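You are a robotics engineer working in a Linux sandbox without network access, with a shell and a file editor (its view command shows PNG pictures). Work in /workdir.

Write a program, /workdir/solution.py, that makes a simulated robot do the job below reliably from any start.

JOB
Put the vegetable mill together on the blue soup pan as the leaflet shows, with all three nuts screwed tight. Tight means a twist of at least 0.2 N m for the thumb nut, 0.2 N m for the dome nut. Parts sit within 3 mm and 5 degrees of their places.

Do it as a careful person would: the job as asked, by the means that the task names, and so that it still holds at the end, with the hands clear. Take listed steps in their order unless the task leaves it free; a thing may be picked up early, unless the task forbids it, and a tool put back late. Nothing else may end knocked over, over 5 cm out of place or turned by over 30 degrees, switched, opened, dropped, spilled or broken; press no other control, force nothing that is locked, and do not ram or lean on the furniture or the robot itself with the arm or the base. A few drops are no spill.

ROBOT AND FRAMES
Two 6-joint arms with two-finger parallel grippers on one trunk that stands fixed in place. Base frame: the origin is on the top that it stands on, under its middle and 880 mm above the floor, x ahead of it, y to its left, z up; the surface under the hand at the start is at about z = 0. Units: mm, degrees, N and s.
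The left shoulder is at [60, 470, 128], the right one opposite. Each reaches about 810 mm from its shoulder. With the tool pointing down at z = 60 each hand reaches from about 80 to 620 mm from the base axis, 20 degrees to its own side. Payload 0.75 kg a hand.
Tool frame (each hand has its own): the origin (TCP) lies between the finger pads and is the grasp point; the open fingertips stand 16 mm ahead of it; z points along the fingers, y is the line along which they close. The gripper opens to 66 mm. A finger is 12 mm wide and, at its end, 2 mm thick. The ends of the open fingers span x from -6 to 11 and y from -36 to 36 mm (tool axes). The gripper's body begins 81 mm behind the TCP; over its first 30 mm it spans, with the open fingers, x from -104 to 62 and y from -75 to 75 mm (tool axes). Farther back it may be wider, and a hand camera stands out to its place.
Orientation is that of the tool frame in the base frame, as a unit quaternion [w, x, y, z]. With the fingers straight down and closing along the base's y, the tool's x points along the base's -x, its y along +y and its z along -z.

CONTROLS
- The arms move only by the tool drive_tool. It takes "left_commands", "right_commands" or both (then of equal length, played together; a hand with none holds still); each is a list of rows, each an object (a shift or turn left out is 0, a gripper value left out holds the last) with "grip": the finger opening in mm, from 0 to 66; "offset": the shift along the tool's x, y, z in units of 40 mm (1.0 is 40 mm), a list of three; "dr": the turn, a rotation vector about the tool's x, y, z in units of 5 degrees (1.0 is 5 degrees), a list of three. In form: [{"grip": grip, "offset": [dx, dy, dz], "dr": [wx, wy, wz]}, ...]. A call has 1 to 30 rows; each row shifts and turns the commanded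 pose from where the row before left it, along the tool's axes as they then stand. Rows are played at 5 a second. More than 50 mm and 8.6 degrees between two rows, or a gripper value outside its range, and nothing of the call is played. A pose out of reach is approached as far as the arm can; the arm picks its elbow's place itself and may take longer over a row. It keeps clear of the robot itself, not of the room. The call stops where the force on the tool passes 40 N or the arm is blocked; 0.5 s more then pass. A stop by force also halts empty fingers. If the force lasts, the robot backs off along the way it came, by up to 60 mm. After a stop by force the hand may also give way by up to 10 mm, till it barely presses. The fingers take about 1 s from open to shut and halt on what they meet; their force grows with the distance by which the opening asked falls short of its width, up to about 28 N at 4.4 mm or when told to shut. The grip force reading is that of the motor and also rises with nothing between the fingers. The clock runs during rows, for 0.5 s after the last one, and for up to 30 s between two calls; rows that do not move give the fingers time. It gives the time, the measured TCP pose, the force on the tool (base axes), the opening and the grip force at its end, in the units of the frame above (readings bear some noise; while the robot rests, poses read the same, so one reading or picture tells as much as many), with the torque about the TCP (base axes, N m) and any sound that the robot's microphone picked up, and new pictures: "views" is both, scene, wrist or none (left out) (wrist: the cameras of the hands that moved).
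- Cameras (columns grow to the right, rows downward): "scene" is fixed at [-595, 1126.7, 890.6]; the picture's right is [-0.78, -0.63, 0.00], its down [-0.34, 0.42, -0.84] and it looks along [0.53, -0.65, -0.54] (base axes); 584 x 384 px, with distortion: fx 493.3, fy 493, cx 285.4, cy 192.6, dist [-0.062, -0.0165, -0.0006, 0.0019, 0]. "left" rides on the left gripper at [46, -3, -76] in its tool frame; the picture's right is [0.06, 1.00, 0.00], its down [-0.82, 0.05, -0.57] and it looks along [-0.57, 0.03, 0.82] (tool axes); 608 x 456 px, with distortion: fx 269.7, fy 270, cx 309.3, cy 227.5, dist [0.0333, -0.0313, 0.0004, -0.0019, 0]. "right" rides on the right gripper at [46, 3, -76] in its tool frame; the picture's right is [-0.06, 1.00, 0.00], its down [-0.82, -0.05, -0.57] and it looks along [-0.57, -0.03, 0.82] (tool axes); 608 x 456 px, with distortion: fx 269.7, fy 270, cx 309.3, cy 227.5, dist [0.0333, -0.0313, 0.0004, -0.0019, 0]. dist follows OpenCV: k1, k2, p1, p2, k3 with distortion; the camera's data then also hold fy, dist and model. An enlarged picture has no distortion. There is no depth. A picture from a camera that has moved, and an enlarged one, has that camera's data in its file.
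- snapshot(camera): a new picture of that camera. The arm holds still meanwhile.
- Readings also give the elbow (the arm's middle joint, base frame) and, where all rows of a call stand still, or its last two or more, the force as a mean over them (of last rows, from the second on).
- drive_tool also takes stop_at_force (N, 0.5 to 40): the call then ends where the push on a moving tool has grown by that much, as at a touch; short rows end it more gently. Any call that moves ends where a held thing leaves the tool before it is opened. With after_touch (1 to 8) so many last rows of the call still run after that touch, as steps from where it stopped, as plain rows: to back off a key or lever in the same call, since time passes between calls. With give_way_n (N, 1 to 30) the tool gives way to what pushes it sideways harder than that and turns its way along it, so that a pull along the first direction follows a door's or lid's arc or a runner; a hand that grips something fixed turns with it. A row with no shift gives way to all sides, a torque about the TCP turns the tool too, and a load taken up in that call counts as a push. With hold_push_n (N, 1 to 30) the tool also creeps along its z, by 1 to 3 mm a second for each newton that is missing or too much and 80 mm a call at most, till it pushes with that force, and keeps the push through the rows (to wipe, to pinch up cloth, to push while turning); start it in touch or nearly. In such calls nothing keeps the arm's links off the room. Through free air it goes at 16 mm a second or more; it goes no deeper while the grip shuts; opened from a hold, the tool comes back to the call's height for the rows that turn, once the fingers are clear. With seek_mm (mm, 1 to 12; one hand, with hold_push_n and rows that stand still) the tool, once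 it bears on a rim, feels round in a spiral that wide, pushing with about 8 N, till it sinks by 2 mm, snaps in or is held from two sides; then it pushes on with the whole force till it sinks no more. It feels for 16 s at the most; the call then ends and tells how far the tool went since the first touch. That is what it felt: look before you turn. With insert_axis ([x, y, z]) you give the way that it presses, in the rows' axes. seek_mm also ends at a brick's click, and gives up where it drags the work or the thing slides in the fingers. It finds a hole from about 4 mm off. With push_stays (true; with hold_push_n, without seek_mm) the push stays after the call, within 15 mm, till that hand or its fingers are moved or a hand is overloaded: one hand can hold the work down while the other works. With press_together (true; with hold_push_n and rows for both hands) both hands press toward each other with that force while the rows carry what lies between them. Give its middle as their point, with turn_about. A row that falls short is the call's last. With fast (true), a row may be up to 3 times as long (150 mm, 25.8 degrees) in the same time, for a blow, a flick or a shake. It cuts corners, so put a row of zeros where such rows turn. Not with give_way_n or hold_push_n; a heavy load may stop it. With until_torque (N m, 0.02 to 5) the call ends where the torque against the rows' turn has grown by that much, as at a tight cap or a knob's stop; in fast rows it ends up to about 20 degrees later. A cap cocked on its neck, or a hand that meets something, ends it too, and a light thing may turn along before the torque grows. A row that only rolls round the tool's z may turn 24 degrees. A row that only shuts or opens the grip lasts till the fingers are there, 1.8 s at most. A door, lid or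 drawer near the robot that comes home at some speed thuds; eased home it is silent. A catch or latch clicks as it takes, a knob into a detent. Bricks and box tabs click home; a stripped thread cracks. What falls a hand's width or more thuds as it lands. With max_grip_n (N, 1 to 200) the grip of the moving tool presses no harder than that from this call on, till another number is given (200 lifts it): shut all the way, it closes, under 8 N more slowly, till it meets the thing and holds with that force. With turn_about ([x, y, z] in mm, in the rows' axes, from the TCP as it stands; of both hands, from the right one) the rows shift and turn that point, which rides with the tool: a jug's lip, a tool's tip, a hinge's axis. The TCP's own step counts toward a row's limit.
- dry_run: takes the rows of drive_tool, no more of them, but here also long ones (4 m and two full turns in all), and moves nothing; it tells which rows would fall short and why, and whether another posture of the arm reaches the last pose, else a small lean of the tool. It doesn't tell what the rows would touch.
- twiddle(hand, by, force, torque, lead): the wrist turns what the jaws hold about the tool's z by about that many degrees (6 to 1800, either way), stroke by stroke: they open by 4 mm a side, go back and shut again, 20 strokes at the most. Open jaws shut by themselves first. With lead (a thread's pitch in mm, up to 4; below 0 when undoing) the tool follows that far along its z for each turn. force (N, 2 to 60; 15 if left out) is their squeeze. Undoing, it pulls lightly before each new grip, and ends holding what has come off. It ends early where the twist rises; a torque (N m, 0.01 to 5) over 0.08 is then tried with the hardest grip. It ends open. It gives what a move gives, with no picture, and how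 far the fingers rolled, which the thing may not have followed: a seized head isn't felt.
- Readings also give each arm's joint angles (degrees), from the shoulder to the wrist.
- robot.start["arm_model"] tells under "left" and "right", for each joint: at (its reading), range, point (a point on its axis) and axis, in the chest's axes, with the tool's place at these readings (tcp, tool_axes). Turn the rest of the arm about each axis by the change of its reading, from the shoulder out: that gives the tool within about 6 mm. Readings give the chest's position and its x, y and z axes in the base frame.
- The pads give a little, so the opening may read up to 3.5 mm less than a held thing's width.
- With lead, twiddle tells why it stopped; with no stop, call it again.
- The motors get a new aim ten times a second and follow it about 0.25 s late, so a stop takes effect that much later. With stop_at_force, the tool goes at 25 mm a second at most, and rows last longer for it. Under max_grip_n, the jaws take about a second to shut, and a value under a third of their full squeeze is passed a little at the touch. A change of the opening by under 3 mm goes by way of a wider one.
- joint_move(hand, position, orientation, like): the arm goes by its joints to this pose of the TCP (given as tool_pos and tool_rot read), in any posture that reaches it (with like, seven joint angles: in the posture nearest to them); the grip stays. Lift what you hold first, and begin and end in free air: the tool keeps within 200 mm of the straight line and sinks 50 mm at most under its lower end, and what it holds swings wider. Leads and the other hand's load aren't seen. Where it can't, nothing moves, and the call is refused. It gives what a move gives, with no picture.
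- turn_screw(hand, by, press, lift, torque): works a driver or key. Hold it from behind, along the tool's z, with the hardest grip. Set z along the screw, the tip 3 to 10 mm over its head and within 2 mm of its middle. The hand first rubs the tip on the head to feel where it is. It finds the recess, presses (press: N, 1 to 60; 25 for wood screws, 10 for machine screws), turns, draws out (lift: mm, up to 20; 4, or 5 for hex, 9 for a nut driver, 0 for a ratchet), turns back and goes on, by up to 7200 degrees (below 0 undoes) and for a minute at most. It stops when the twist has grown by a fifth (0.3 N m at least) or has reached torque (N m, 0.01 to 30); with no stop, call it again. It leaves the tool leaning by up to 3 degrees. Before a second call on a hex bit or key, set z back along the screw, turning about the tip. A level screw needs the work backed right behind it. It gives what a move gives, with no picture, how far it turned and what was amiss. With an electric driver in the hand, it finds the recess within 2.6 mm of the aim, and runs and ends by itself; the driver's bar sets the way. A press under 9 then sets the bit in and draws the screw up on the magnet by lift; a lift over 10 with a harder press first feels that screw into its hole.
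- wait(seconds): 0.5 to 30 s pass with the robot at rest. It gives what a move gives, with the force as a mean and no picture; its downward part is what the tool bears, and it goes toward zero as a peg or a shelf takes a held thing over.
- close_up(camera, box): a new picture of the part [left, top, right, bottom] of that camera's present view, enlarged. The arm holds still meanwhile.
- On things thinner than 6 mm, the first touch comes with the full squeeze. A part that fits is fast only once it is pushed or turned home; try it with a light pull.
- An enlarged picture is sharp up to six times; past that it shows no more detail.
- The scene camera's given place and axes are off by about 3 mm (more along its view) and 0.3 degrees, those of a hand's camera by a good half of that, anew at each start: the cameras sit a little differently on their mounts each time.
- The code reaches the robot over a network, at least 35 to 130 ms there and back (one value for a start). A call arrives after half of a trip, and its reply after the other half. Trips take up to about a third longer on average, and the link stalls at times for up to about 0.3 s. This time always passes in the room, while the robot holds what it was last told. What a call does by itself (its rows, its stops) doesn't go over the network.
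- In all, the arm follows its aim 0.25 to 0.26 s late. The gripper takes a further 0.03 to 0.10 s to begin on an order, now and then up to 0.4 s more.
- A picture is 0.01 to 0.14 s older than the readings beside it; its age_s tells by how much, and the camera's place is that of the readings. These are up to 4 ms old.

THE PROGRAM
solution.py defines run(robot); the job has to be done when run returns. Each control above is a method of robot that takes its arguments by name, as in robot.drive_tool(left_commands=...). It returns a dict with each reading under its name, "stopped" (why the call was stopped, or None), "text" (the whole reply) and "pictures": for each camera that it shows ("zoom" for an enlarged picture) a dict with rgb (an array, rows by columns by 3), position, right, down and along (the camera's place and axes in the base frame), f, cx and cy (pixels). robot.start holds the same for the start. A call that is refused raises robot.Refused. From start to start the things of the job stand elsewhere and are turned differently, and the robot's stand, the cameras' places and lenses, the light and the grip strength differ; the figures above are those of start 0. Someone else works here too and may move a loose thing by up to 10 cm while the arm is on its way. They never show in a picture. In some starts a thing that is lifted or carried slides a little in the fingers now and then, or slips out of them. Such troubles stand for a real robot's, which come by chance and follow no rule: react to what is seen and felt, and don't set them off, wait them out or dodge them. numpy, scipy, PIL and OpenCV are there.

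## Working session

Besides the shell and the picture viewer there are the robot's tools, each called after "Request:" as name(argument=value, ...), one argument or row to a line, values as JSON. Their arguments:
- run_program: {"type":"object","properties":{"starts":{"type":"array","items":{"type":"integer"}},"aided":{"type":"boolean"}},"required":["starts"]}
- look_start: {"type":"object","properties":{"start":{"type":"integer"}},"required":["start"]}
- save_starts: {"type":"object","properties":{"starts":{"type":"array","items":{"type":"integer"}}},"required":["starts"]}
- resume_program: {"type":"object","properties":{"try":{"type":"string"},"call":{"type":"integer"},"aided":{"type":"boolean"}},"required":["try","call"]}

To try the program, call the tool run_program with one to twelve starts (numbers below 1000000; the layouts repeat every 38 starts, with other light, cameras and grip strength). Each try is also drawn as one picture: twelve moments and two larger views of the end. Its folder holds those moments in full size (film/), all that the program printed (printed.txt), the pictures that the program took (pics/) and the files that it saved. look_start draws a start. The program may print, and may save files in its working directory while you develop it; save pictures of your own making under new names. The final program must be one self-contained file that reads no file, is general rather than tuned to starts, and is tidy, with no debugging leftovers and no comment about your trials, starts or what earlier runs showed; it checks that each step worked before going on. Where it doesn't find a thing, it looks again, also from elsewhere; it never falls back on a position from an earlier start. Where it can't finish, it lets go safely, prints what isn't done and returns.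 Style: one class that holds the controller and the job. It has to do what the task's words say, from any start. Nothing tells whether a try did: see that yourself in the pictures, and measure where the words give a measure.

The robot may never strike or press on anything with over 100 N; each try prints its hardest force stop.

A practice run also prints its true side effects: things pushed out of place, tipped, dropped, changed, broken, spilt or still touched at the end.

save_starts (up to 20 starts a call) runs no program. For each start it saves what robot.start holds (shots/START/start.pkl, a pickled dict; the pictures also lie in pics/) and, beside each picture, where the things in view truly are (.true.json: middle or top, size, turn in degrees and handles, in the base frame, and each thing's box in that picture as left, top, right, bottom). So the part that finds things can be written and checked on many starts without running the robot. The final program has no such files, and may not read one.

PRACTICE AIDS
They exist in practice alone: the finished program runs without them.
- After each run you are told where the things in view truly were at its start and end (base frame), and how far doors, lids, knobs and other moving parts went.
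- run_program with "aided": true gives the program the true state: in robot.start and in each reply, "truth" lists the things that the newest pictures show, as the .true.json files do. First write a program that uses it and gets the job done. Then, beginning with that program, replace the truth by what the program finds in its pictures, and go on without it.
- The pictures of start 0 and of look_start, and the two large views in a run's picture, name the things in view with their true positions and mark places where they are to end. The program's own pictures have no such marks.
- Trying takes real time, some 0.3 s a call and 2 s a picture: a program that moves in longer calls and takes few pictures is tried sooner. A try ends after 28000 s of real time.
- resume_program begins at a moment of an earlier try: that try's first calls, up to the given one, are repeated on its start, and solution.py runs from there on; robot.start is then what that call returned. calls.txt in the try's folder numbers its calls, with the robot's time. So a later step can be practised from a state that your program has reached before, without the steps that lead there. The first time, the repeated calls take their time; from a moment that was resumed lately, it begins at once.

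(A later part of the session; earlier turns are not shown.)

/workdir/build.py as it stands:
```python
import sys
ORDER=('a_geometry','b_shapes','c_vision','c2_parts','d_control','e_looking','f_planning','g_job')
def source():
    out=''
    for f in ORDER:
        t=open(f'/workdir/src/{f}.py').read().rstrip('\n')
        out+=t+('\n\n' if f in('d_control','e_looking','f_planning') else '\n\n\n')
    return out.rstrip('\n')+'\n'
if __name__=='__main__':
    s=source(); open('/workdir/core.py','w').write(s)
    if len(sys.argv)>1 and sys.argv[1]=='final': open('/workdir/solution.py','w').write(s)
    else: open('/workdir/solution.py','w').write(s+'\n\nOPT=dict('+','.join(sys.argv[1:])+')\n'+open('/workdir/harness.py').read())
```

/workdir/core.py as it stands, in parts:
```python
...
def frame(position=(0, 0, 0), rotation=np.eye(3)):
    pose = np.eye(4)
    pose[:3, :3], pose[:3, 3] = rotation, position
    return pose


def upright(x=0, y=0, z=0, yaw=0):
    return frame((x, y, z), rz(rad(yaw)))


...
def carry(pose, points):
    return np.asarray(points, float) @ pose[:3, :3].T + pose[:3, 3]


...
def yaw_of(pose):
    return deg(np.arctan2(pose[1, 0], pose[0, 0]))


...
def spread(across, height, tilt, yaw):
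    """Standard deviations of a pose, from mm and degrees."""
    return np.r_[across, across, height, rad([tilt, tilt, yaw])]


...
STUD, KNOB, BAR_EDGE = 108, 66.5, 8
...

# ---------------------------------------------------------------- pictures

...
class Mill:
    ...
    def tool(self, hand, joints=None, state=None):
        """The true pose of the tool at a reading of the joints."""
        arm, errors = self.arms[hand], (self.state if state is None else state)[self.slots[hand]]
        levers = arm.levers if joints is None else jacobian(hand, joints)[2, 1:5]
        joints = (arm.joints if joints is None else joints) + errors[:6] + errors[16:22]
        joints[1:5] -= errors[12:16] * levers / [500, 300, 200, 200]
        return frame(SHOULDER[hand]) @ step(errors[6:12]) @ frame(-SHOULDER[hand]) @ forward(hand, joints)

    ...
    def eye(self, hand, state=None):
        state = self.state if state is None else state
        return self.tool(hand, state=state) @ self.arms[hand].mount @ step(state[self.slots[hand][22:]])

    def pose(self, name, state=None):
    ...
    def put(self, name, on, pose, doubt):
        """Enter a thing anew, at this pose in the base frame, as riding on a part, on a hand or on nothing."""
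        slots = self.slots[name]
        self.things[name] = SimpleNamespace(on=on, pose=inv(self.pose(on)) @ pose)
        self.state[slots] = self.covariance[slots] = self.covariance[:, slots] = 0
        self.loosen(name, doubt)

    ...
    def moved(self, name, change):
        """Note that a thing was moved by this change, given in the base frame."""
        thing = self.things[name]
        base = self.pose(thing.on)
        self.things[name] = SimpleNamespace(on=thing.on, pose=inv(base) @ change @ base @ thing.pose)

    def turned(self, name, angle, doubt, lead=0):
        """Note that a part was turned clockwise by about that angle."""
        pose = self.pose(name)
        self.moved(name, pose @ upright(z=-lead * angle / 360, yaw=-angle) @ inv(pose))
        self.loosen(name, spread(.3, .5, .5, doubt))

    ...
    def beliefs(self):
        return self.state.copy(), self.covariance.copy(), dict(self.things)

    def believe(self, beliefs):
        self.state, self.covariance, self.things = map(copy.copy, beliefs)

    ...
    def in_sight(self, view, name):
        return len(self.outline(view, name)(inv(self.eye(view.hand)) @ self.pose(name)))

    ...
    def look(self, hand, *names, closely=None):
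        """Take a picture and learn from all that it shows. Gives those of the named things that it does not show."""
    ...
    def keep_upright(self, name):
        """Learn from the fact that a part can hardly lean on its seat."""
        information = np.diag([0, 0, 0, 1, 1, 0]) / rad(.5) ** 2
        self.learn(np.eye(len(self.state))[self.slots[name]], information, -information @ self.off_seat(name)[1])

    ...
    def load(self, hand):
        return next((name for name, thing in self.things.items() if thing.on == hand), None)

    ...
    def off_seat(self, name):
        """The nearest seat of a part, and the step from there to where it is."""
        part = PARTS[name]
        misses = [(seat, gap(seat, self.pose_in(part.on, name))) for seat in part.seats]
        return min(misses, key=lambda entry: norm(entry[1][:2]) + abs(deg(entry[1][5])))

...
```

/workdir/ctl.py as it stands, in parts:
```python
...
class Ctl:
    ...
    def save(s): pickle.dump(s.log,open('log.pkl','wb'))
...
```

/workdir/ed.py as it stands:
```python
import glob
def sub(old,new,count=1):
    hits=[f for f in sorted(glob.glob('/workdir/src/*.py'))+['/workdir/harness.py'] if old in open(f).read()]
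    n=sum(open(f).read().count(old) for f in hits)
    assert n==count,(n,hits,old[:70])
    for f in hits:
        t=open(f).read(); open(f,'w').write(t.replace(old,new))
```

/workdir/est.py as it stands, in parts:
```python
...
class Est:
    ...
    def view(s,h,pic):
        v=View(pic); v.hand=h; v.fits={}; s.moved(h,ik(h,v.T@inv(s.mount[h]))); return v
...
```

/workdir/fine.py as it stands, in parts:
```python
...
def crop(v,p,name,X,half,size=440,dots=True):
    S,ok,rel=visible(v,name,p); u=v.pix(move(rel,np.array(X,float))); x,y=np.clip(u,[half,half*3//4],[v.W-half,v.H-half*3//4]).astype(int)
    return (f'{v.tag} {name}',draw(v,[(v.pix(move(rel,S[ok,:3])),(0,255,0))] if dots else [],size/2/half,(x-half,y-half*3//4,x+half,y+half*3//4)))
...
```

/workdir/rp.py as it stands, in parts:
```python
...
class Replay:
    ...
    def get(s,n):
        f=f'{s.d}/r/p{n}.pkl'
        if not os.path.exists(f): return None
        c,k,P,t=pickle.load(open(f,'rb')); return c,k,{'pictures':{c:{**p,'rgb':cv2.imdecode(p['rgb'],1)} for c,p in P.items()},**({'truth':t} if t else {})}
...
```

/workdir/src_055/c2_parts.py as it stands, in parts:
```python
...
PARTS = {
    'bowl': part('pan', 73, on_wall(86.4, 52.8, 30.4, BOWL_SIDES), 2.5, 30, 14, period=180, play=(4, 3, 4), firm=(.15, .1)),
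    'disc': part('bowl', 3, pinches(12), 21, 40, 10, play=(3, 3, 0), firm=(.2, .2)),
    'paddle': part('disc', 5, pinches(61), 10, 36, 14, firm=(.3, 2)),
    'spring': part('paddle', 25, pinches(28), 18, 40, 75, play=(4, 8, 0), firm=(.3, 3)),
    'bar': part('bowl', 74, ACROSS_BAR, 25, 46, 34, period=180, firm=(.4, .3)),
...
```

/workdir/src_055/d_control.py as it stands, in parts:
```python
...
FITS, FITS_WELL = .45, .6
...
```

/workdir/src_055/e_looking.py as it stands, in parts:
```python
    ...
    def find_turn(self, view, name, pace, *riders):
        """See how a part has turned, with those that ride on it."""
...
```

View /workdir/v/m.png

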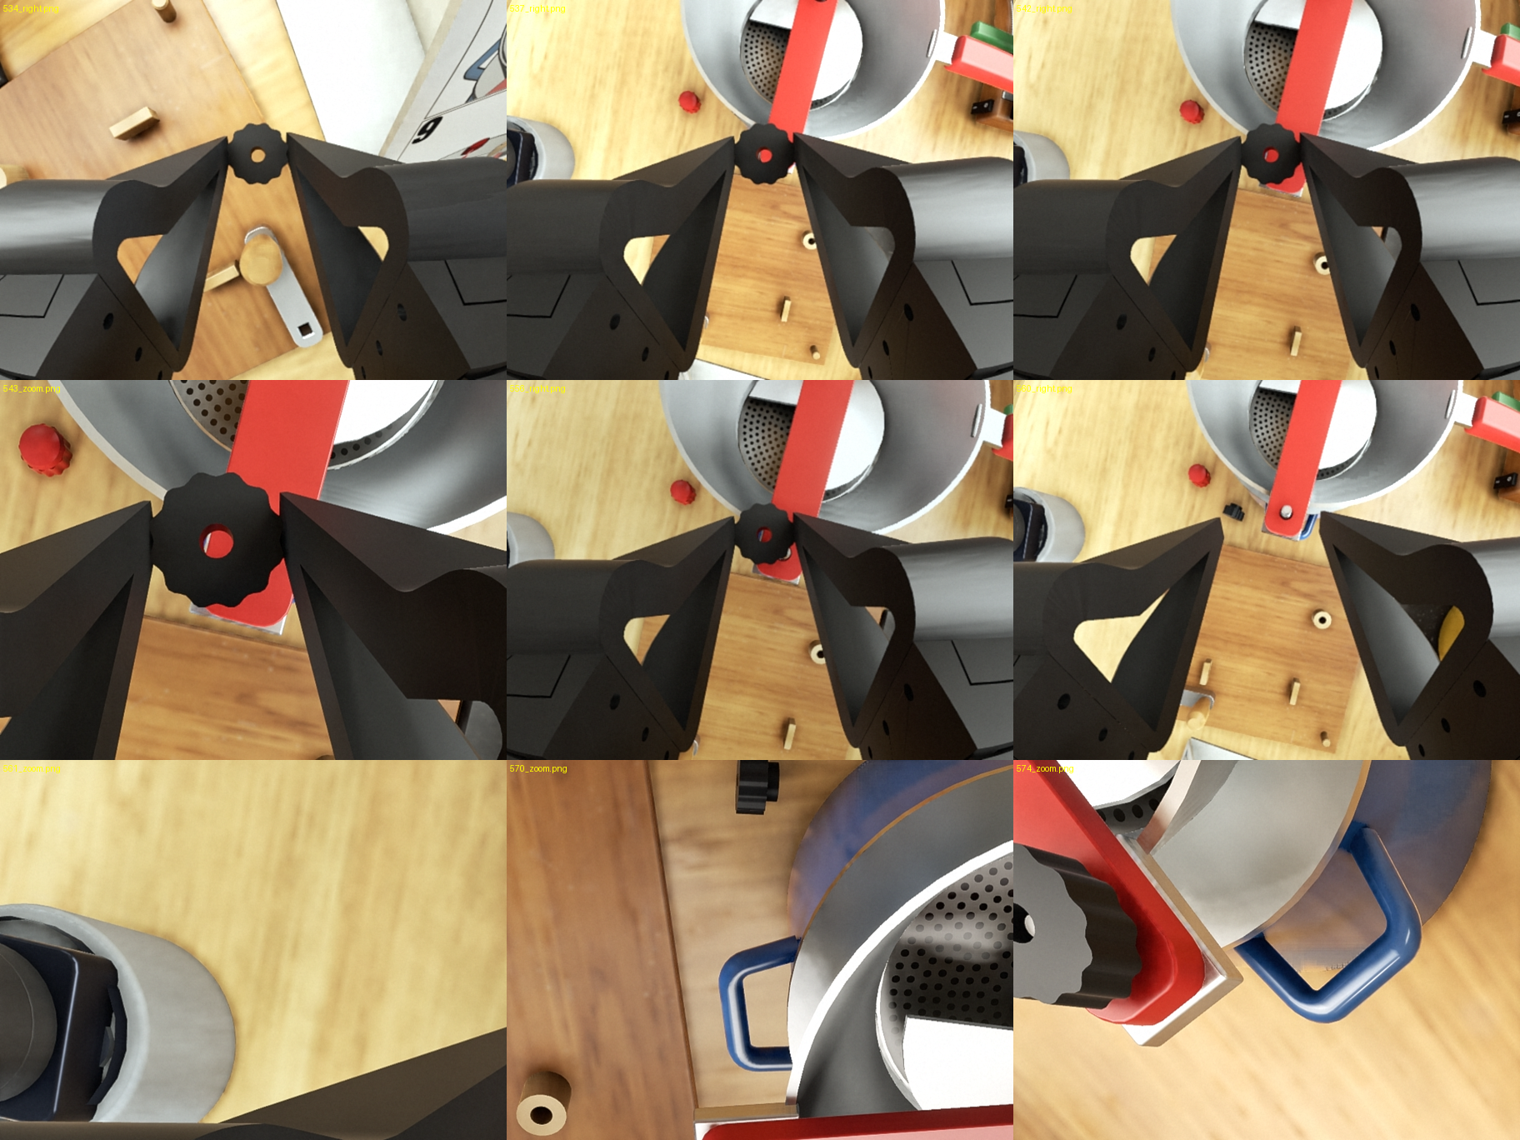

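View /workdir/v/m2.png

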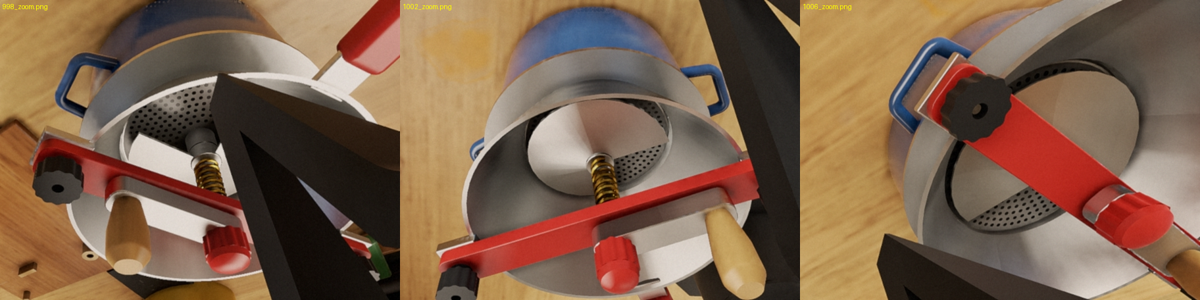

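```bash
cd /workdir && cat > /tmp/q.py <<'E'
import json,numpy as np,cv2,sys
sys.path.insert(0,'/workdir')
from core import *
d='runs/055_start254/pics/'
def pic(n):
    j=json.load(open(d+n+'.json')); return j
j0=pic('000_right'); print(j0.keys())
for n,stud,nut in (('537_right',None,(309,187)),('542_right',None,(309,187)),('556_right',(336,212),(309,187)),('560_right',(327,158),None)):
    j=pic(n); C=np.eye(4); C[:3,:3]=np.array([j['right'],j['down'],j['along']]).T; C[:3,3]=j['position']
    def ray(u): 
        r=C[:3,:3]@np.array([(u[0]-j['cx'])/j['f'],(u[1]-j['cy'])/j['f'],1]); return r
    s=''
    if nut: r=ray(nut); s+=f" nut top {(C[:3,3]+r*26*j['f']/74).round(1)}"
    if stud: r=ray(stud); s+=f" stud@160 {(C[:3,3]+r*(160-C[2,3])/r[2]).round(1)}"
    print(n,C[:3,3].round(1),C[:3,2].round(3),s)
E
python3 /tmp/q.py; python3 - <<'E'
from PIL import Image
W=Image.new('RGB',(1500,560))
for i,n in enumerate(('537','542','556')):
    W.paste(Image.open(f'/workdir/runs/055_start254/pics/{n}_right.png').crop((250,110,375,250)).resize((500,560),Image.LANCZOS),(500*i,0))
W.save('/workdir/v/m.png')
E
```

```text
dict_keys(['position', 'right', 'down', 'along', 'f', 'cx', 'cy', 'fy', 'dist', 'model', 'age_s'])
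537_right [291.7  46.4 319.7] [ 0.028 -0.037 -0.999]  nut top [291.3  56.8 224.4]
542_right [297.   57.3 291.3] [-0.005 -0.011 -1.   ]  nut top [293.5  70.1 196.4]
556_right [296.   58.8 278.8] [-0.006 -0.    -1.   ]  nut top [292.3  72.6 184.1] stud@160 [305.4  68.  160. ]
560_right [302.2  35.1 310.7] [-0.012 -0.021 -1.   ]  stud@160 [301.4  71.8 160. ]
```

View /workdir/v/m.png

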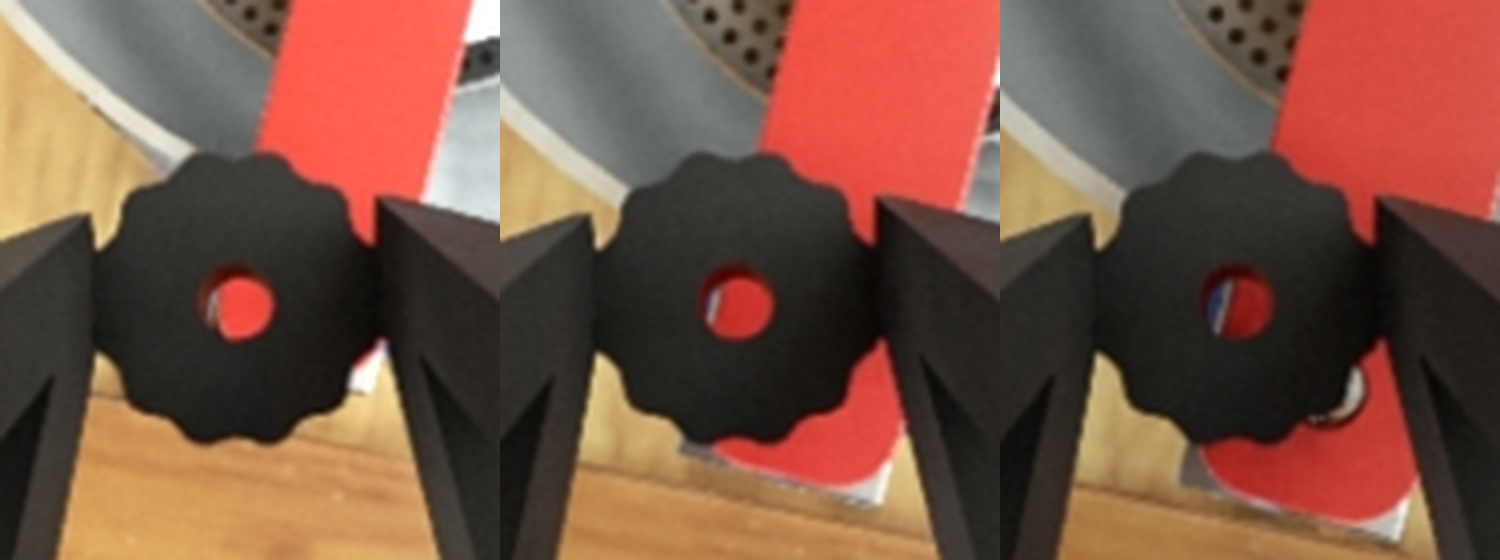

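```bash
cd /workdir && grep -n -A14 "^def view_of" src/*.py | cut -d- -f3- | head -20; cat > /tmp/q.py <<'E'
import json,numpy as np,cv2,sys,pickle,glob
sys.path.insert(0,'/workdir')
from core import *
from PIL import Image
d='runs/055_start254/pics/'
def pic(n):
    f=glob.glob(d+f'{n}_*.json')[0]; j=json.load(open(f)); j['rgb']=np.array(Image.open(f[:-4]+'png').convert('RGB')); return j
start=pickle.load(open(sorted(glob.glob('shots/*/start.pkl'))[0],'rb'))
class M(Mill):
    def call(s,control,**k):
        p=pic(s.q.pop(0)); return {'pictures':{'right':p,'zoom':p}}
def fresh():
    m=M(SimpleNamespace(start=start)); a=m.arms['right']; a.opening=24.5
    m.put('board',None,upright(310,-88,0,0),spread(1,.1,.1,.3))
    m.put('pan',None,upright(310,172,0,-89),spread(.5,.1,.1,.3))
    m.put('bowl','pan',upright(309.3,173,73,88),spread(.5,.1,.1,.5))
    m.put('disc','bowl',upright(309,174,76,0),spread(.5,.1,.1,.5))
    m.put('paddle','disc',upright(308,174,81,-105),spread(.5,.1,.1,2))
    m.put('spring','paddle',upright(308,174,106,0),spread(.5,.1,.1,2))
    m.put('bar','bowl',upright(309.3,173,147,88),spread(.3,.2,.2,.2))
    m.done=['bowl','disc','paddle','spring','bar']
    return m
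m=fresh()
for n in (537,537,542):
    m.q=[n]; print(n,m.look('right','bowl'),{k:round(v,2) for k,v in m.arms['right'].view.fits.items()})
v=m.arms['right'].view
print('tool',m.tool('right')[:3,3].round(1),'stud',carry(m.pose('bowl'),(-STUD,0,94)).round(1))
eye=m.eye('right'); r=eye[:3,:3]@np.array([(309-v.centre[0])/v.focal[0],(187-v.centre[1])/v.focal[1],1])
m.put('nut 2','right',upright(*(eye[:3,3]+r*95-(0,0,16))),spread(2,2,2,20))
m.q=[542]; print(m.look('right','nut 2','bowl'),{k:round(v,2) for k,v in m.arms['right'].view.fits.items()},'miss',m.off_seat('nut 2')[1][:3].round(1))
good=m.beliefs()
for dy in (0,-7,7,-4):
    m.believe(good); m.turned('bowl',dy,.5); print('dy',dy,'miss',m.off_seat('nut 2')[1][:3].round(1))
    for q in ([537],[542,543],[556]):
        m.q=list(q); lost=m.look('right','nut 2','bowl',closely=m.pose('nut 2')[:3,3] if len(q)>1 else None); v=m.arms['right'].view
        print('  ',q,lost,{k:round(x,2) for k,x in v.fits.items()},'barcount',m.in_sight(v,'bar'),'miss',m.off_seat('nut 2')[1][:3].round(1),'yaw %.1f'%yaw_of(m.pose('bowl')))
E
time python3 /tmp/q.py
```

```text
src/c_vision.py:8:def view_of(picture, hand, opening):
    """A picture with its lens, made ready for finding edges."""
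    rgb = picture['rgb'].astype(np.float32)
    return SimpleNamespace(
        hand=hand, rgb=rgb, size=np.array(rgb.shape[1::-1]), smooth=cv2.GaussianBlur(np.sqrt(rgb + 12) * 22, (0, 0), .7),
        focal=np.array([picture['f'], picture.get('fy', picture['f'])]), centre=np.array([picture['cx'], picture['cy']]),
        lens=picture.get('dist', np.zeros(5)), fingers=fingers(opening), fields={}, colours=None, fits={})


def pixels(view, points):
    """Where points, given in the camera's axes, lie in the picture."""
    depth = np.maximum(points[..., 2], 1)
    x, y = points[..., 0] / depth, points[..., 1] / depth
    square, (k1, k2, p1, p2, k3) = np.minimum(x * x + y * y, 2.4), view.lens
    gain = 1 + square * (k1 + square * (k2 + square * k3))
537 [] {'bowl': np.float64(0.58), 'paddle': np.float64(0.87), 'bar': np.float64(0.59), 'board': np.float64(0.61)}
537 [] {'bowl': np.float64(0.58), 'bar': np.float64(0.59), 'paddle': np.float64(0.93), 'board': np.float64(0.61)}
542 [] {'bowl': np.float64(0.62), 'paddle': np.float64(0.83), 'bar': np.float64(0.58)}
tool [296.9  59.6 198.8] stud [304.3  65.9 167.2]
[] {'bowl': np.float64(0.72), 'paddle': np.float64(0.84), 'bar': np.float64(0.88), 'nut 2': np.float64(0.82)} miss [-8.4  4.1 19.3]
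dy 0 miss [-8.4  4.1 19.3]
   [537] [] {'bowl': np.float64(0.69), 'paddle': np.float64(0.94), 'bar': np.float64(0.9), 'board': np.float64(0.76), 'nut 2': np.float64(0.81)} barcount 47 miss [-12.1  -9.1  47.8] yaw 87.3
   [542, 543] [] {'bowl': np.float64(0.73), 'paddle': np.float64(0.84), 'bar': np.float64(0.88), 'nut 2': np.float64(0.81)} barcount 44 miss [-8.5  4.2 20.6] yaw 87.3
   [556] [] {'bowl': np.float64(0.78), 'paddle': np.float64(0.8), 'bar': np.float64(0.8), 'nut 2': np.float64(0.82)} barcount 46 miss [-9.4  6.9  7.1] yaw 87.3
dy -7 miss [-23.4   6.5   6.9]
   [537] [] {'bowl': np.float64(0.61), 'paddle': np.float64(0.58), 'bar': np.float64(0.14), 'board': np.float64(0.77), 'nut 2': np.float64(0.8)} barcount 48 miss [-24.6  -3.6  47.9] yaw 93.6
   [542, 543] [] {'bowl': np.float64(0.68), 'paddle': np.float64(0.57), 'bar': np.float64(0.08), 'nut 2': np.float64(0.81)} barcount 43 miss [-19.4   9.   20.6] yaw 93.7
   [556] [] {'bowl': np.float64(0.76), 'paddle': np.float64(0.5), 'bar': np.float64(0.07), 'nut 2': np.float64(0.81)} barcount 39 miss [-20.   11.9   7.3] yaw 93.6
dy 7 miss [2.8 3.2 6.9]
   [537] [] {'bowl': np.float64(0.69), 'paddle': np.float64(0.93), 'board': np.float64(0.77), 'bar': np.float64(0.89), 'nut 2': np.float64(0.81)} barcount 47 miss [-11.9  -9.2  47.6] yaw 87.2
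   [542, 543] [] {'bowl': np.float64(0.72), 'paddle': np.float64(0.85), 'bar': np.float64(0.88), 'nut 2': np.float64(0.81)} barcount 31 miss [-8.4  4.1 20.5] yaw 87.3
   [556] [] {'bowl': np.float64(0.79), 'paddle': np.float64(0.82), 'bar': np.float64(0.8), 'nut 2': np.float64(0.82)} barcount 47 miss [-9.3  6.9  7. ] yaw 87.2
dy -4 miss [-16.1   9.9   6.9]
   [537] [] {'bowl': np.float64(0.62), 'paddle': np.float64(0.62), 'bar': np.float64(0.18), 'board': np.float64(0.76), 'nut 2': np.float64(0.81)} barcount 47 miss [-19.8  -5.8  47.7] yaw 91.4
   [542, 543] [] {'bowl': np.float64(0.74), 'paddle': np.float64(0.61), 'bar': np.float64(0.22), 'nut 2': np.float64(0.82)} barcount 48 miss [-15.9   7.5  20.5] yaw 91.7
   [556] [] {'bowl': np.float64(0.76), 'paddle': np.float64(0.52), 'bar': np.float64(0.2), 'nut 2': np.float64(0.81)} barcount 41 miss [-16.8  10.4   7.3] yaw 91.7
real	0m9.407s
user	0m17.560s
sys	0m0.195s
```

```bash
cd /workdir && grep -h "^   bar (" runs/050_*/out.txt runs/049_*/out.txt | tr -d '()' | awk '{printf "%s,%s,%s  ",$2,$3,$7}'; echo; PYTHONPATH=. python3 - <<'E'
from ed import sub
sub('''    def find_turn(self, view, name, pace, *riders):
        """See how a part has turned, with those that ride on it."""
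        before, best = self.beliefs(), (FITS, self.beliefs())
        for angle in range(0, 360, pace):
''','''    def find_turn(self, view, name, pace, *riders, within=180):
        """See how a part has turned, with those that ride on it."""
        before, best = self.beliefs(), (FITS, self.beliefs())
        for angle in [angle for angle in range(0, 360, pace) if min(angle, 360 - angle) <= within]:
''')
sub('''        if 'bar' in self.done and counts['bar'] >= 60 and view.fits['bar'] < FITS:
            self.find_turn(view, 'bowl', 10, 'bar')
''','''        if 'bar' in self.done and view.fits.get('bar', 1) < FITS:
            self.find_turn(view, 'bowl', 10, 'bar', within=180 if counts['bar'] >= 60 else 10)
''')
sub('''        if base and miss[2] > rest + min(5 + entry / 25, (entry - rest) / 2):
''','''        beside = norm(miss[:2]) > PARTS[name].play[0] + 2.5
        if base and (beside or miss[2] > rest + min(5 + entry / 25, (entry - rest) / 2)):
''')
E
python3 build.py final; python3 /tmp/q.py 2>&1 | tail -12 | sed 's/np.float64//g'; cat rp.py | head -30; for r in runs/050_* runs/049_*; do awk -v r=$(basename $r) '$2=="STEP"&&$3=="fasten"{on=1} on&&$2=="look"&&match($0,/ \*?bar:[0-9]+/){t++; q=substr($0,RSTART,RLENGTH); sub(/.*:/,"",q); if(q+0<45){n++; s=s" "$3}} END{print r,n"/"t,s}' $r/out.txt; done
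```

```text
-0.6,0.2,-0.6  -0.2,0.1,-0.0  0.3,0.3,-0.1  2.0,-0.0,0.2  1.4,-0.4,0.0  -0.0,0.5,-0.2  -0.1,0.5,-0.2  -0.2,0.3,-0.0  -0.2,-0.0,0.0  0.9,1.0,0.1  -0.7,-0.9,-0.2  0.2,-0.1,0.0  0.7,-0.1,0.1  0.3,0.6,0.1  -0.7,0.9,0.1  -0.5,-0.3,-0.0  -0.3,0.9,-0.1  0.1,0.6,0.1  0.4,-0.3,0.0  
dy -7 miss [-23.4   6.5   6.9]
   [537] [] {'bowl': (0.68), 'paddle': (0.58), 'bar': (0.92), 'board': (0.77), 'nut 2': (0.8)} barcount 47 miss [-12.1  -9.   48. ] yaw 87.4
   [542, 543] [] {'bowl': (0.71), 'paddle': (0.84), 'bar': (0.9), 'nut 2': (0.81)} barcount 44 miss [-8.5  4.2 20.7] yaw 87.4
   [556] [] {'bowl': (0.77), 'paddle': (0.79), 'bar': (0.8), 'nut 2': (0.81)} barcount 46 miss [-9.4  7.   7.1] yaw 87.4
dy 7 miss [2.8 3.2 6.9]
   [537] [] {'bowl': (0.69), 'paddle': (0.93), 'board': (0.75), 'bar': (0.89), 'nut 2': (0.81)} barcount 47 miss [-11.9  -9.1  47.6] yaw 87.2
   [542, 543] [] {'bowl': (0.71), 'paddle': (0.84), 'nut 2': (0.81), 'bar': (0.85)} barcount 31 miss [-8.3  4.1 20.3] yaw 87.2
   [556] [] {'bowl': (0.79), 'paddle': (0.81), 'bar': (0.8), 'nut 2': (0.81)} barcount 46 miss [-9.2  6.8  6.9] yaw 87.2
dy -4 miss [-16.1   9.9   6.9]
   [537] [] {'bowl': (0.67), 'paddle': (0.62), 'bar': (0.92), 'board': (0.76), 'nut 2': (0.81)} barcount 47 miss [-12.   -8.9  48. ] yaw 87.3
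   [542, 543] [] {'bowl': (0.72), 'paddle': (0.84), 'bar': (0.86), 'nut 2': (0.81)} barcount 44 miss [-8.5  4.1 20.5] yaw 87.3
   [556] [] {'bowl': (0.78), 'paddle': (0.79), 'bar': (0.8), 'nut 2': (0.82)} barcount 46 miss [-9.4  6.9  7.1] yaw 87.3
"""offline replay of one look: m=load(run,n) ; m.again()"""
import os; os.environ['OMP_NUM_THREADS']='1'
import sys,glob,pickle,build
exec(build.source()); OPT={}
exec(open('/workdir/harness.py').read()); cv2.setNumThreads(1)
class Replay:
    class Refused(Exception): pass
    def __init__(s,d,n): s.d,s.n=d,n
    def get(s,n):
        f=f'{s.d}/r/p{n}.pkl'
        if not os.path.exists(f): return None
        c,k,P,t=pickle.load(open(f,'rb')); return c,k,{'pictures':{c:{**p,'rgb':cv2.imdecode(p['rgb'],1)} for c,p in P.items()},**({'truth':t} if t else {})}
    def snapshot(s,camera): s.now=s.get(s.n)[2]; return s.now
    def close_up(s,camera,box):
        n=s.n+1
        while (g:=s.get(n)) and g[0]=='close_up':
            if np.abs(np.array(g[1]['box'])-box).max()<20: return g[2]
            n+=1
        p=s.now['pictures'][camera]; v=view_of(p,camera,66); k=608/(box[2]-box[0]); K=np.r_[np.c_[np.diag(v.focal),v.centre],[[0,0,1]]]
        c=(v.centre-box[:2]+.5)*k-.5; N=np.array([[p['f']*k,0,c[0]],[0,p['f']*k,c[1]],[0,0,1]])
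        m=cv2.initUndistortRectifyMap(K,np.array(v.lens,float),None,N,(608,456),cv2.CV_32FC1)
        q={x:p[x] for x in('position','right','down','along')}; q.update(rgb=cv2.remap(p['rgb'],*m,cv2.INTER_CUBIC),f=p['f']*k,cx=c[0],cy=c[1]); return {'pictures':{'zoom':q}}
def rundir(run): return f'/workdir/runs/{run}' if os.path.isdir(f'/workdir/runs/{run}') else sorted(glob.glob(f'/workdir/runs/{run}*'))[-1]
def marks(run): return sorted(int(os.path.basename(f)[:-4])+1 for f in glob.glob(rundir(run)+'/r/[0-9]*.pkl'))
def load(run,n,cls=None):
    d=rundir(run); cls=cls or Dev; m=cls.__new__(cls); m.__dict__.update(pickle.load(open(f'{d}/r/{n-1}.pkl','rb')))
    os.makedirs('/tmp/rp/o',exist_ok=True); os.makedirs('/tmp/rp/r',exist_ok=True); os.chdir('/tmp/rp'); m.robot=Replay(d,n); m.out=sys.stdout; m.bad=[]; m.t0=0
    m.again=lambda: getattr(m,m.job[0])(*m.job[1],**m.job[2]); m.mark=lambda *a:None
    return m
class Loud(Dev):
050_start153 1/100  775
050_start155 / 
050_start157 /75 
050_start162 /75 
050_start165 /74 
050_start166 /71 
050_start169 /95 
050_start171 /79 
050_start172 /68 
050_start175 /78 
050_start177 /71 
050_start180 / 
049_start114 /74 
049_start116 /87 
049_start120 /72 
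049_start121 /109 
049_start123 /65 
049_start126 /97 
049_start127 1/49  347
049_start130 /60 
049_start135 /86 
049_start141 / 
049_start142 / 
049_start151 / 
```

```bash
cd /workdir && PYTHONPATH=. python3 - <<'E'
from ed import sub
sub('''        """See how a part has turned, with those that ride on it."""
''','''        """See how a part has turned, with those that ride on it. Tells whether any turn fits."""
''')
sub('''                break
        self.believe(best[1])

    def look(''','''                break
        self.believe(best[1])
        return best[0] > FITS

    def look(''')
sub('''        if 'bar' in self.done and view.fits.get('bar', 1) < FITS:
            self.find_turn(view, 'bowl', 10, 'bar', within=180 if counts['bar'] >= 60 else 10)
''','''        turn_known = ('bar' not in self.done or view.fits.get('bar', 1) >= FITS
                      or self.find_turn(view, 'bowl', 10, 'bar', within=180 if counts['bar'] >= 60 else 10))
''')
sub('''        if 'bar' in self.done:
            self.keep_upright('paddle')
''','''        if 'bar' in self.done:
            self.keep_upright('paddle')
        if not turn_known and counts['bar'] >= 35:
            found['bowl'] = False
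''')
E
python3 build.py final; python3 - <<'E' > /tmp/q2.py
s=open('/tmp/q.py').read(); s=s[:s.index('for dy in')]
print(s+'''
import itertools
for kind,a in itertools.product(('bowl','roll','shift','pan'),(7,-7,11)):
    m.believe(good); m.covariance=m.covariance*.3
    if kind=='bowl': m.turned('bowl',a,0)
    if kind=='pan': m.turned('pan',a,0)
    if kind=='roll': m.state[m.slots['right'][27]]+=rad(a)
    if kind=='shift': m.moved('pan',frame((-a*1.6,0,0)))
    o=[]
    for q in ([537],[542,543],[556]):
        m.q=list(q); lost=m.look('right','nut 2','bowl',closely=m.pose('nut 2')[:3,3] if len(q)>1 else None); v=m.arms['right'].view
        o.append(f"{lost} bar {v.fits.get('bar',-1):.2f} {m.off_seat('nut 2')[1][:2].round(0)}")
    print(kind,a,*o,sep=' | ')
''')
E
cp core.py /tmp/core_new.py; mkdir -p /tmp/old; cp sol_055.py /tmp/old/core.py; sed "s#sys.path.insert(0,'/workdir')#sys.path.insert(0,'/tmp/old')#" /tmp/q2.py > /tmp/q3.py
(OMP_NUM_THREADS=1 python3 /tmp/q2.py | tail -12 > /tmp/new.txt &  OMP_NUM_THREADS=1 python3 /tmp/q3.py | tail -12 > /tmp/old.txt & (python3 rp.py 050_start153 775; python3 rp.py 049_start127 347) > /tmp/rp.txt 2>&1 & wait); echo OLD; cat /tmp/old.txt; echo NEW; cat /tmp/new.txt; cut -c1-200 /tmp/rp.txt; grep -E "^77[3-9] " runs/050_start153/out.txt | cut -c1-150; grep -E "^34[4-9] " runs/049_start127/out.txt | cut -c1-150
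```

```text
OLD
bowl | 7 | [] bar 0.89 [-12.  -9.] | [] bar 0.90 [-8.  4.] | [] bar 0.80 [-9.  7.]
bowl | -7 | [] bar 0.90 [-12.  -9.] | [] bar 0.87 [-8.  4.] | [] bar 0.80 [-9.  7.]
bowl | 11 | [] bar 0.14 [  6. -17.] | [] bar 0.11 [11. -4.] | [] bar 0.10 [10. -1.]
roll | 7 | [] bar 0.15 [-22.  -5.] | [] bar 0.21 [-17.   8.] | [] bar 0.19 [-18.  11.]
roll | -7 | [] bar 0.87 [-12. -10.] | [] bar 0.76 [-7.  4.] | [] bar 0.60 [-8.  6.]
roll | 11 | [] bar 0.10 [-27.  -9.] | [] bar 0.04 [-24.   4.] | [] bar 0.02 [-26.   7.]
shift | 7 | [] bar 0.80 [-10.  -8.] | [] bar 0.83 [-7.  4.] | [] bar 0.79 [-8.  7.]
shift | -7 | [] bar 0.88 [-14. -10.] | [] bar 0.80 [-10.   4.] | [] bar 0.79 [-11.   7.]
shift | 11 | [] bar 0.00 [-7. -9.] | [] bar 0.00 [-4.  4.] | [] bar 0.65 [-7.  7.]
pan | 7 | [] bar 0.89 [-12.  -9.] | [] bar 0.87 [-8.  4.] | [] bar 0.80 [-9.  7.]
pan | -7 | [] bar 0.89 [-12.  -9.] | [] bar 0.86 [-8.  4.] | [] bar 0.80 [-9.  7.]
pan | 11 | [] bar 0.88 [-12.  -9.] | [] bar 0.88 [-8.  4.] | [] bar 0.79 [-9.  7.]
NEW
bowl | 7 | [] bar 0.89 [-12.  -9.] | [] bar 0.90 [-8.  4.] | [] bar 0.80 [-9.  7.]
bowl | -7 | [] bar 0.90 [-12.  -9.] | [] bar 0.87 [-8.  4.] | [] bar 0.80 [-9.  7.]
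bowl | 11 | [] bar 0.89 [-12.  -9.] | [] bar 0.88 [-8.  4.] | [] bar 0.80 [-9.  7.]
roll | 7 | [] bar 0.90 [-12.  -9.] | [] bar 0.90 [-8.  4.] | [] bar 0.81 [-9.  7.]
roll | -7 | [] bar 0.89 [-12. -10.] | [] bar 0.86 [-8.  4.] | [] bar 0.73 [-9.  6.]
roll | 11 | [] bar 0.91 [-12.  -9.] | [] bar 0.90 [-8.  4.] | [] bar 0.81 [-9.  7.]
shift | 7 | [] bar 0.80 [-10.  -8.] | [] bar 0.84 [-7.  4.] | [] bar 0.79 [-8.  7.]
shift | -7 | [] bar 0.86 [-13. -10.] | [] bar 0.86 [-10.   4.] | [] bar 0.81 [-11.   7.]
shift | 11 | [] bar 0.90 [-12.  -9.] | [] bar 0.91 [-8.  4.] | [] bar 0.78 [-9.  7.]
pan | 7 | [] bar 0.89 [-12.  -9.] | [] bar 0.88 [-8.  4.] | [] bar 0.79 [-9.  7.]
pan | -7 | [] bar 0.90 [-12.  -9.] | [] bar 0.86 [-9.  4.] | [] bar 0.79 [-9.  7.]
pan | 11 | [] bar 0.88 [-12.  -9.] | [] bar 0.88 [-8.  4.] | [] bar 0.79 [-9.  7.]
775   look 775 l bowl:72 *cran:72 *padd:90 leaf:63 bar:0
775      cmp crank est-true (-4.2 3.3 -0.4) yaw 1 tilt 1.1/1 true (329 185 213) -99.0
775      cmp paddle est-true (-5.3 3.7 -1.1) yaw 1 tilt 0.2/0 true (330 183 81) -99.0
[]
348   look 347 l boar:82 cran:64 nut2:69 *bowl:96 *nut1:80 bar:76
348   look 348 l *nut1:76 *bowl:90
348      cmp nut 1 est-true (2.6 2.3 0.0)  tilt 0.8/1 true (358 185 177) -147.0
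348      cmp bowl est-true (1.1 3.4 0.4) yaw 1 tilt 0.1/0 true (354 293 73) 93.0
[]
773   look 773 l *cran:71
773      cmp crank est-true (-0.4 1.7 -0.1) yaw 1 tilt 0.8/1 true (119 -58 39) 29.0
773   INHAND crank (0.3 -0.2 -0.6 -0.2 -0.1 0.1)
773   route l (323 171 228) z [55, 158, 228, 228] q (-51 8 79 4 91 49) 0.0s
775   look 775 l bowl:73 *cran:72 *padd:90 leaf:63 bar:0
775      cmp crank est-true (-4.2 3.3 -0.4) yaw 1 tilt 1.1/1 true (329 185 213) -99.0
775      cmp paddle est-true (-5.3 3.7 -1.1) yaw 1 tilt 0.2/0 true (330 183 81) -99.0
776   settle 1 (1.0 1.0 1.8 0.1 -0.0 0.1)
778   look 777 l bowl:75 *cran:70 leaf:59 *padd:92 nut2:78
778   look 778 l *cran:74 *padd:92
778      cmp crank est-true (-4.6 3.3 -0.9) yaw 1 tilt 0.3/0 true (329 184 191) -99.0
778      cmp paddle est-true (-5.2 3.8 -1.0) yaw 1 tilt 0.2/0 true (330 183 81) -99.0
344   look 344 l boar:82 cran:61 nut2:67 *bowl:91 bar:71 *nut1:83
344      cmp nut 1 est-true (2.1 2.1 0.4)  tilt 0.7/1 true (356 184 202) -148.0
344      cmp bowl est-true (0.8 3.2 0.5) yaw 1 tilt 0.3/0 true (354 293 73) 93.0
346   settle 2 (-0.4 -0.3 0.6 -0.5 0.4 0.3)
348   look 347 l boar:82 cran:64 nut2:69 *bowl:95 *nut1:80 bar:0
348   look 348 l *nut1:76 *bowl:94
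348      cmp nut 1 est-true (2.6 2.5 -0.3)  tilt 0.8/1 true (358 185 177) -147.0
348      cmp bowl est-true (1.0 3.2 0.6) yaw 1 tilt 0.3/0 true (354 293 73) 93.0
```

```bash
cd /workdir && cp solution.py sol_056.py && rm -rf src_056 && cp -r src src_056 && python3 -c "import ast;ast.parse(open('solution.py').read())" && python3 /tmp/unused.py; awk 'length>125' solution.py | wc -l; diff sol_055.py solution.py
```

```text
unused __init__
0
1038,1039c1038,1039
<     def find_turn(self, view, name, pace, *riders):
<         """See how a part has turned, with those that ride on it."""
---
>     def find_turn(self, view, name, pace, *riders, within=180):
>         """See how a part has turned, with those that ride on it. Tells whether any turn fits."""
1041c1041
<         for angle in range(0, 360, pace):
---
>         for angle in [angle for angle in range(0, 360, pace) if min(angle, 360 - angle) <= within]:
1049a1050
>         return best[0] > FITS
1069,1070c1070,1071
<         if 'bar' in self.done and counts['bar'] >= 60 and view.fits['bar'] < FITS:
<             self.find_turn(view, 'bowl', 10, 'bar')
---
>         turn_known = ('bar' not in self.done or view.fits.get('bar', 1) >= FITS
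>                       or self.find_turn(view, 'bowl', 10, 'bar', within=180 if counts['bar'] >= 60 else 10))
1079a1081,1082
>         if not turn_known and counts['bar'] >= 35:
>             found['bowl'] = False
1636c1639,1640
<         if base and miss[2] > rest + min(5 + entry / 25, (entry - rest) / 2):
---
>         beside = norm(miss[:2]) > PARTS[name].play[0] + 2.5
>         if base and (beside or miss[2] > rest + min(5 + entry / 25, (entry - rest) / 2)):
```

```bash
cd /workdir && sed -n 1615,1660p solution.py; grep -n "play" solution.py | head -30; sed -n 1036,1090p solution.py
```

```text
    def place(self, name, base, seat):
        """Lower a held part onto its seat, given in the frame of its base or of the counter, and let go of it there."""
        hand, (entry, rest) = self.holder(name), (PARTS[name].entry, PARTS[name].rest) if base else (6, 0)
        arm, names = self.arms[hand], [name, 'bowl' if base == 'disc' else base] if base else [name]
        aside = frame((*self.rng.normal(size=2) * min(1, .3 * self.setbacks), 0))

        def above(height):
            mouth = self.pose(base) @ lifted(seat, entry)
            return aside @ lifted(level(mouth), mouth[2, 3] - entry + height) @ self.pose_in(name, hand)

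        broad, planned = name in ('bowl', 'disc', 'paddle'), self.pose(base)
        heights = (70, 28, 8, 2) if broad and base else (28, 8, 2)
        self.travel(hand, above(entry + heights[0]))
        for height in heights[1:]:
            self.loosen(name, spread(.3, .3, .5, .5))
            self.expect(hand, *names, closely=self.pose(name)[:3, 3] if base and not broad and height == 2 else None)
            if norm(gap(planned, self.pose(base))[:3]) > 20:
                raise RuntimeError(f'the {base} has moved')
            self.settle(hand, above(entry + height), .6 if height == 2 and base else 1 + height / 10)
        self.sink(hand, above(rest if base else -6))
        arm.way_out = max(20, above(entry + 20)[2, 3] - self.tool(hand)[2, 3])
        self.touched(name, base)
        self.expect(hand, name)
        miss, firm = gap(seat, self.pose_in(base, name)), PARTS[name].firm if base else LOOKS[name].rest
        beside = norm(miss[:2]) > PARTS[name].play[0] + 2.5
        if base and (beside or miss[2] > rest + min(5 + entry / 25, (entry - rest) / 2)):
            raise RuntimeError(f'the {name} does not go home')
        self.grip(hand, arm.wide)
        seat = seat @ upright(*miss[:2], miss[2] if rest else 0, deg(miss[5]))
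        self.put(name, base, self.pose(base) @ seat, spread(1.5, *firm, 2))
        self.touched(base)
        arm.way_out = 45
        self.withdraw(hand)
        self.expect(hand, name)

    def set_down(self, hand, name):
        """Lower a part where it is until something bears it, and let go."""
        self.sink(hand, lifted(self.tool(hand), -5 - self.cloud(name)[:, 2].min()))
        self.let_go(hand, name)

    def let_go(self, hand, name):
        self.grip(hand, PARTS[name].opening)
        self.put(name, None, self.pose(name), spread(3, 3, 3, 3))
        self.arms[hand].way_out = 45

    def set_aside(self, hand, name):
580:def part(on, height, grasps, width, opening, entry, period=15, rest=0, places=(0,), play=(3, 5, 5), firm=(1.5, 2)):
582:    It begins to engage at entry above them and slides down to rest; play (mm, tilt, yaw) is how far off it may sit,
586:                           play=(*play[:2], max(play[2], 8 * (period == 15))))
593:    'bowl': part('pan', 73, on_wall(86.4, 52.8, 30.4, BOWL_SIDES), 2.5, 30, 14, period=180, play=(4, 3, 4), firm=(.15, .1)),
594:    'disc': part('bowl', 3, pinches(12), 21, 40, 10, play=(3, 3, 0), firm=(.2, .2)),
596:    'spring': part('paddle', 25, pinches(28), 18, 40, 75, play=(4, 8, 0), firm=(.3, 3)),
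598:    **{name: part('bowl', 82, pinches(12.5), 25, 44, 12, rest=7, places=(STUD, -STUD), play=(3, 12, 0)) for name in NUTS},
600:                  play=(3.5, 11, 15), firm=(1.5, 5)),
601:    'dome': part('paddle', 88.5, pinches(11), 25, 44, 12, rest=7, play=(3, 12, 0)),
666:# An arm's unknown errors: joint zeros, the place and tilt of its base, sag under its weight, play that changes
821:        """A moving arm forgets its play, and a resting one creeps on toward its command."""
1639:        beside = norm(miss[:2]) > PARTS[name].play[0] + 2.5
1699:        return -3 < miss[2] < part.rest + 2.5 and all(off < most for off, most in zip(offs, part.play))
1766:        """One stroke with a loose nut. Pressed down, the paddle stays put instead of turning in the crank's play."""
1896:        """The crank has some play on the paddle's square; share that between the two."""
        return best[1] >= FITS_WELL

    def find_turn(self, view, name, pace, *riders, within=180):
        """See how a part has turned, with those that ride on it. Tells whether any turn fits."""
        before, best = self.beliefs(), (FITS, self.beliefs())
        for angle in [angle for angle in range(0, 360, pace) if min(angle, 360 - angle) <= within]:
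            self.turned(name, angle, pace / 2)
            qualities = [self.fit(view, each, 25) for each in (*riders, name)]
            quality = np.mean(qualities) * (qualities[0] >= FITS)
            best = max(best, (quality + .04 * (angle == 0), self.beliefs()), key=lambda option: option[0])
            self.believe(before)
            if riders and angle == 0 and quality > 1.15 * FITS_WELL:
                break
        self.believe(best[1])
        return best[0] > FITS

    def look(self, hand, *names, closely=None):
        """Take a picture and learn from all that it shows. Gives those of the named things that it does not show."""
        view = self.picture(hand)
        counts = {name: self.in_sight(view, name) for name in self.things if name in names or name not in self.covered()}
        count, big = max((counts.get(name, 0) * (not self.holder(name)), name) for name in ('pan', 'bowl', 'board'))
        found = {big: True} if count >= 60 and self.tie(view, big) else {}
        if 'crank' in names and 'crank' in self.done:
            self.loosen('crank', spread(.5, .5, 3, 1))
            self.find_turn(view, 'paddle', 15, 'crank')
        if 'paddle' in names and 'bar' in self.done and not self.load(hand):
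            self.find_turn(view, 'paddle', 15)
        if 'spring' in names and self.is_loose('spring'):
            self.find_turn(view, 'spring', 30)
        for name in sorted(set(counts) - set(found), key=lambda name: (-counts[name] * (1 if name in names else 2), name)):
            if name in names:
                found[name] = self.track(view, name)
            elif counts[name] >= 25:
                self.fit(view, name, 25)
        turn_known = ('bar' not in self.done or view.fits.get('bar', 1) >= FITS
                      or self.find_turn(view, 'bowl', 10, 'bar', within=180 if counts['bar'] >= 60 else 10))
        for name, count in counts.items():
            if self.is_loose(name) and view.fits.get(name, 1) < FITS and count > len(SHAPES[name].edges) / 3:
                found[name] = self.spot(view, name)
        if closely is not None:
            view = self.picture(hand, closely, 2.2)
            for name in names:
                found[name] = self.track(view, name) or found.get(name)
        if 'bar' in self.done:
            self.keep_upright('paddle')
        if not turn_known and counts['bar'] >= 35:
            found['bowl'] = False
        return [name for name in names if not found.get(name) and counts[name] >= 20]

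    def keep_upright(self, name):
        """Learn from the fact that a part can hardly lean on its seat."""
        information = np.diag([0, 0, 0, 1, 1, 0]) / rad(.5) ** 2
        self.learn(np.eye(len(self.state))[self.slots[name]], information, -information @ self.off_seat(name)[1])

    def is_bare(self, name):
```

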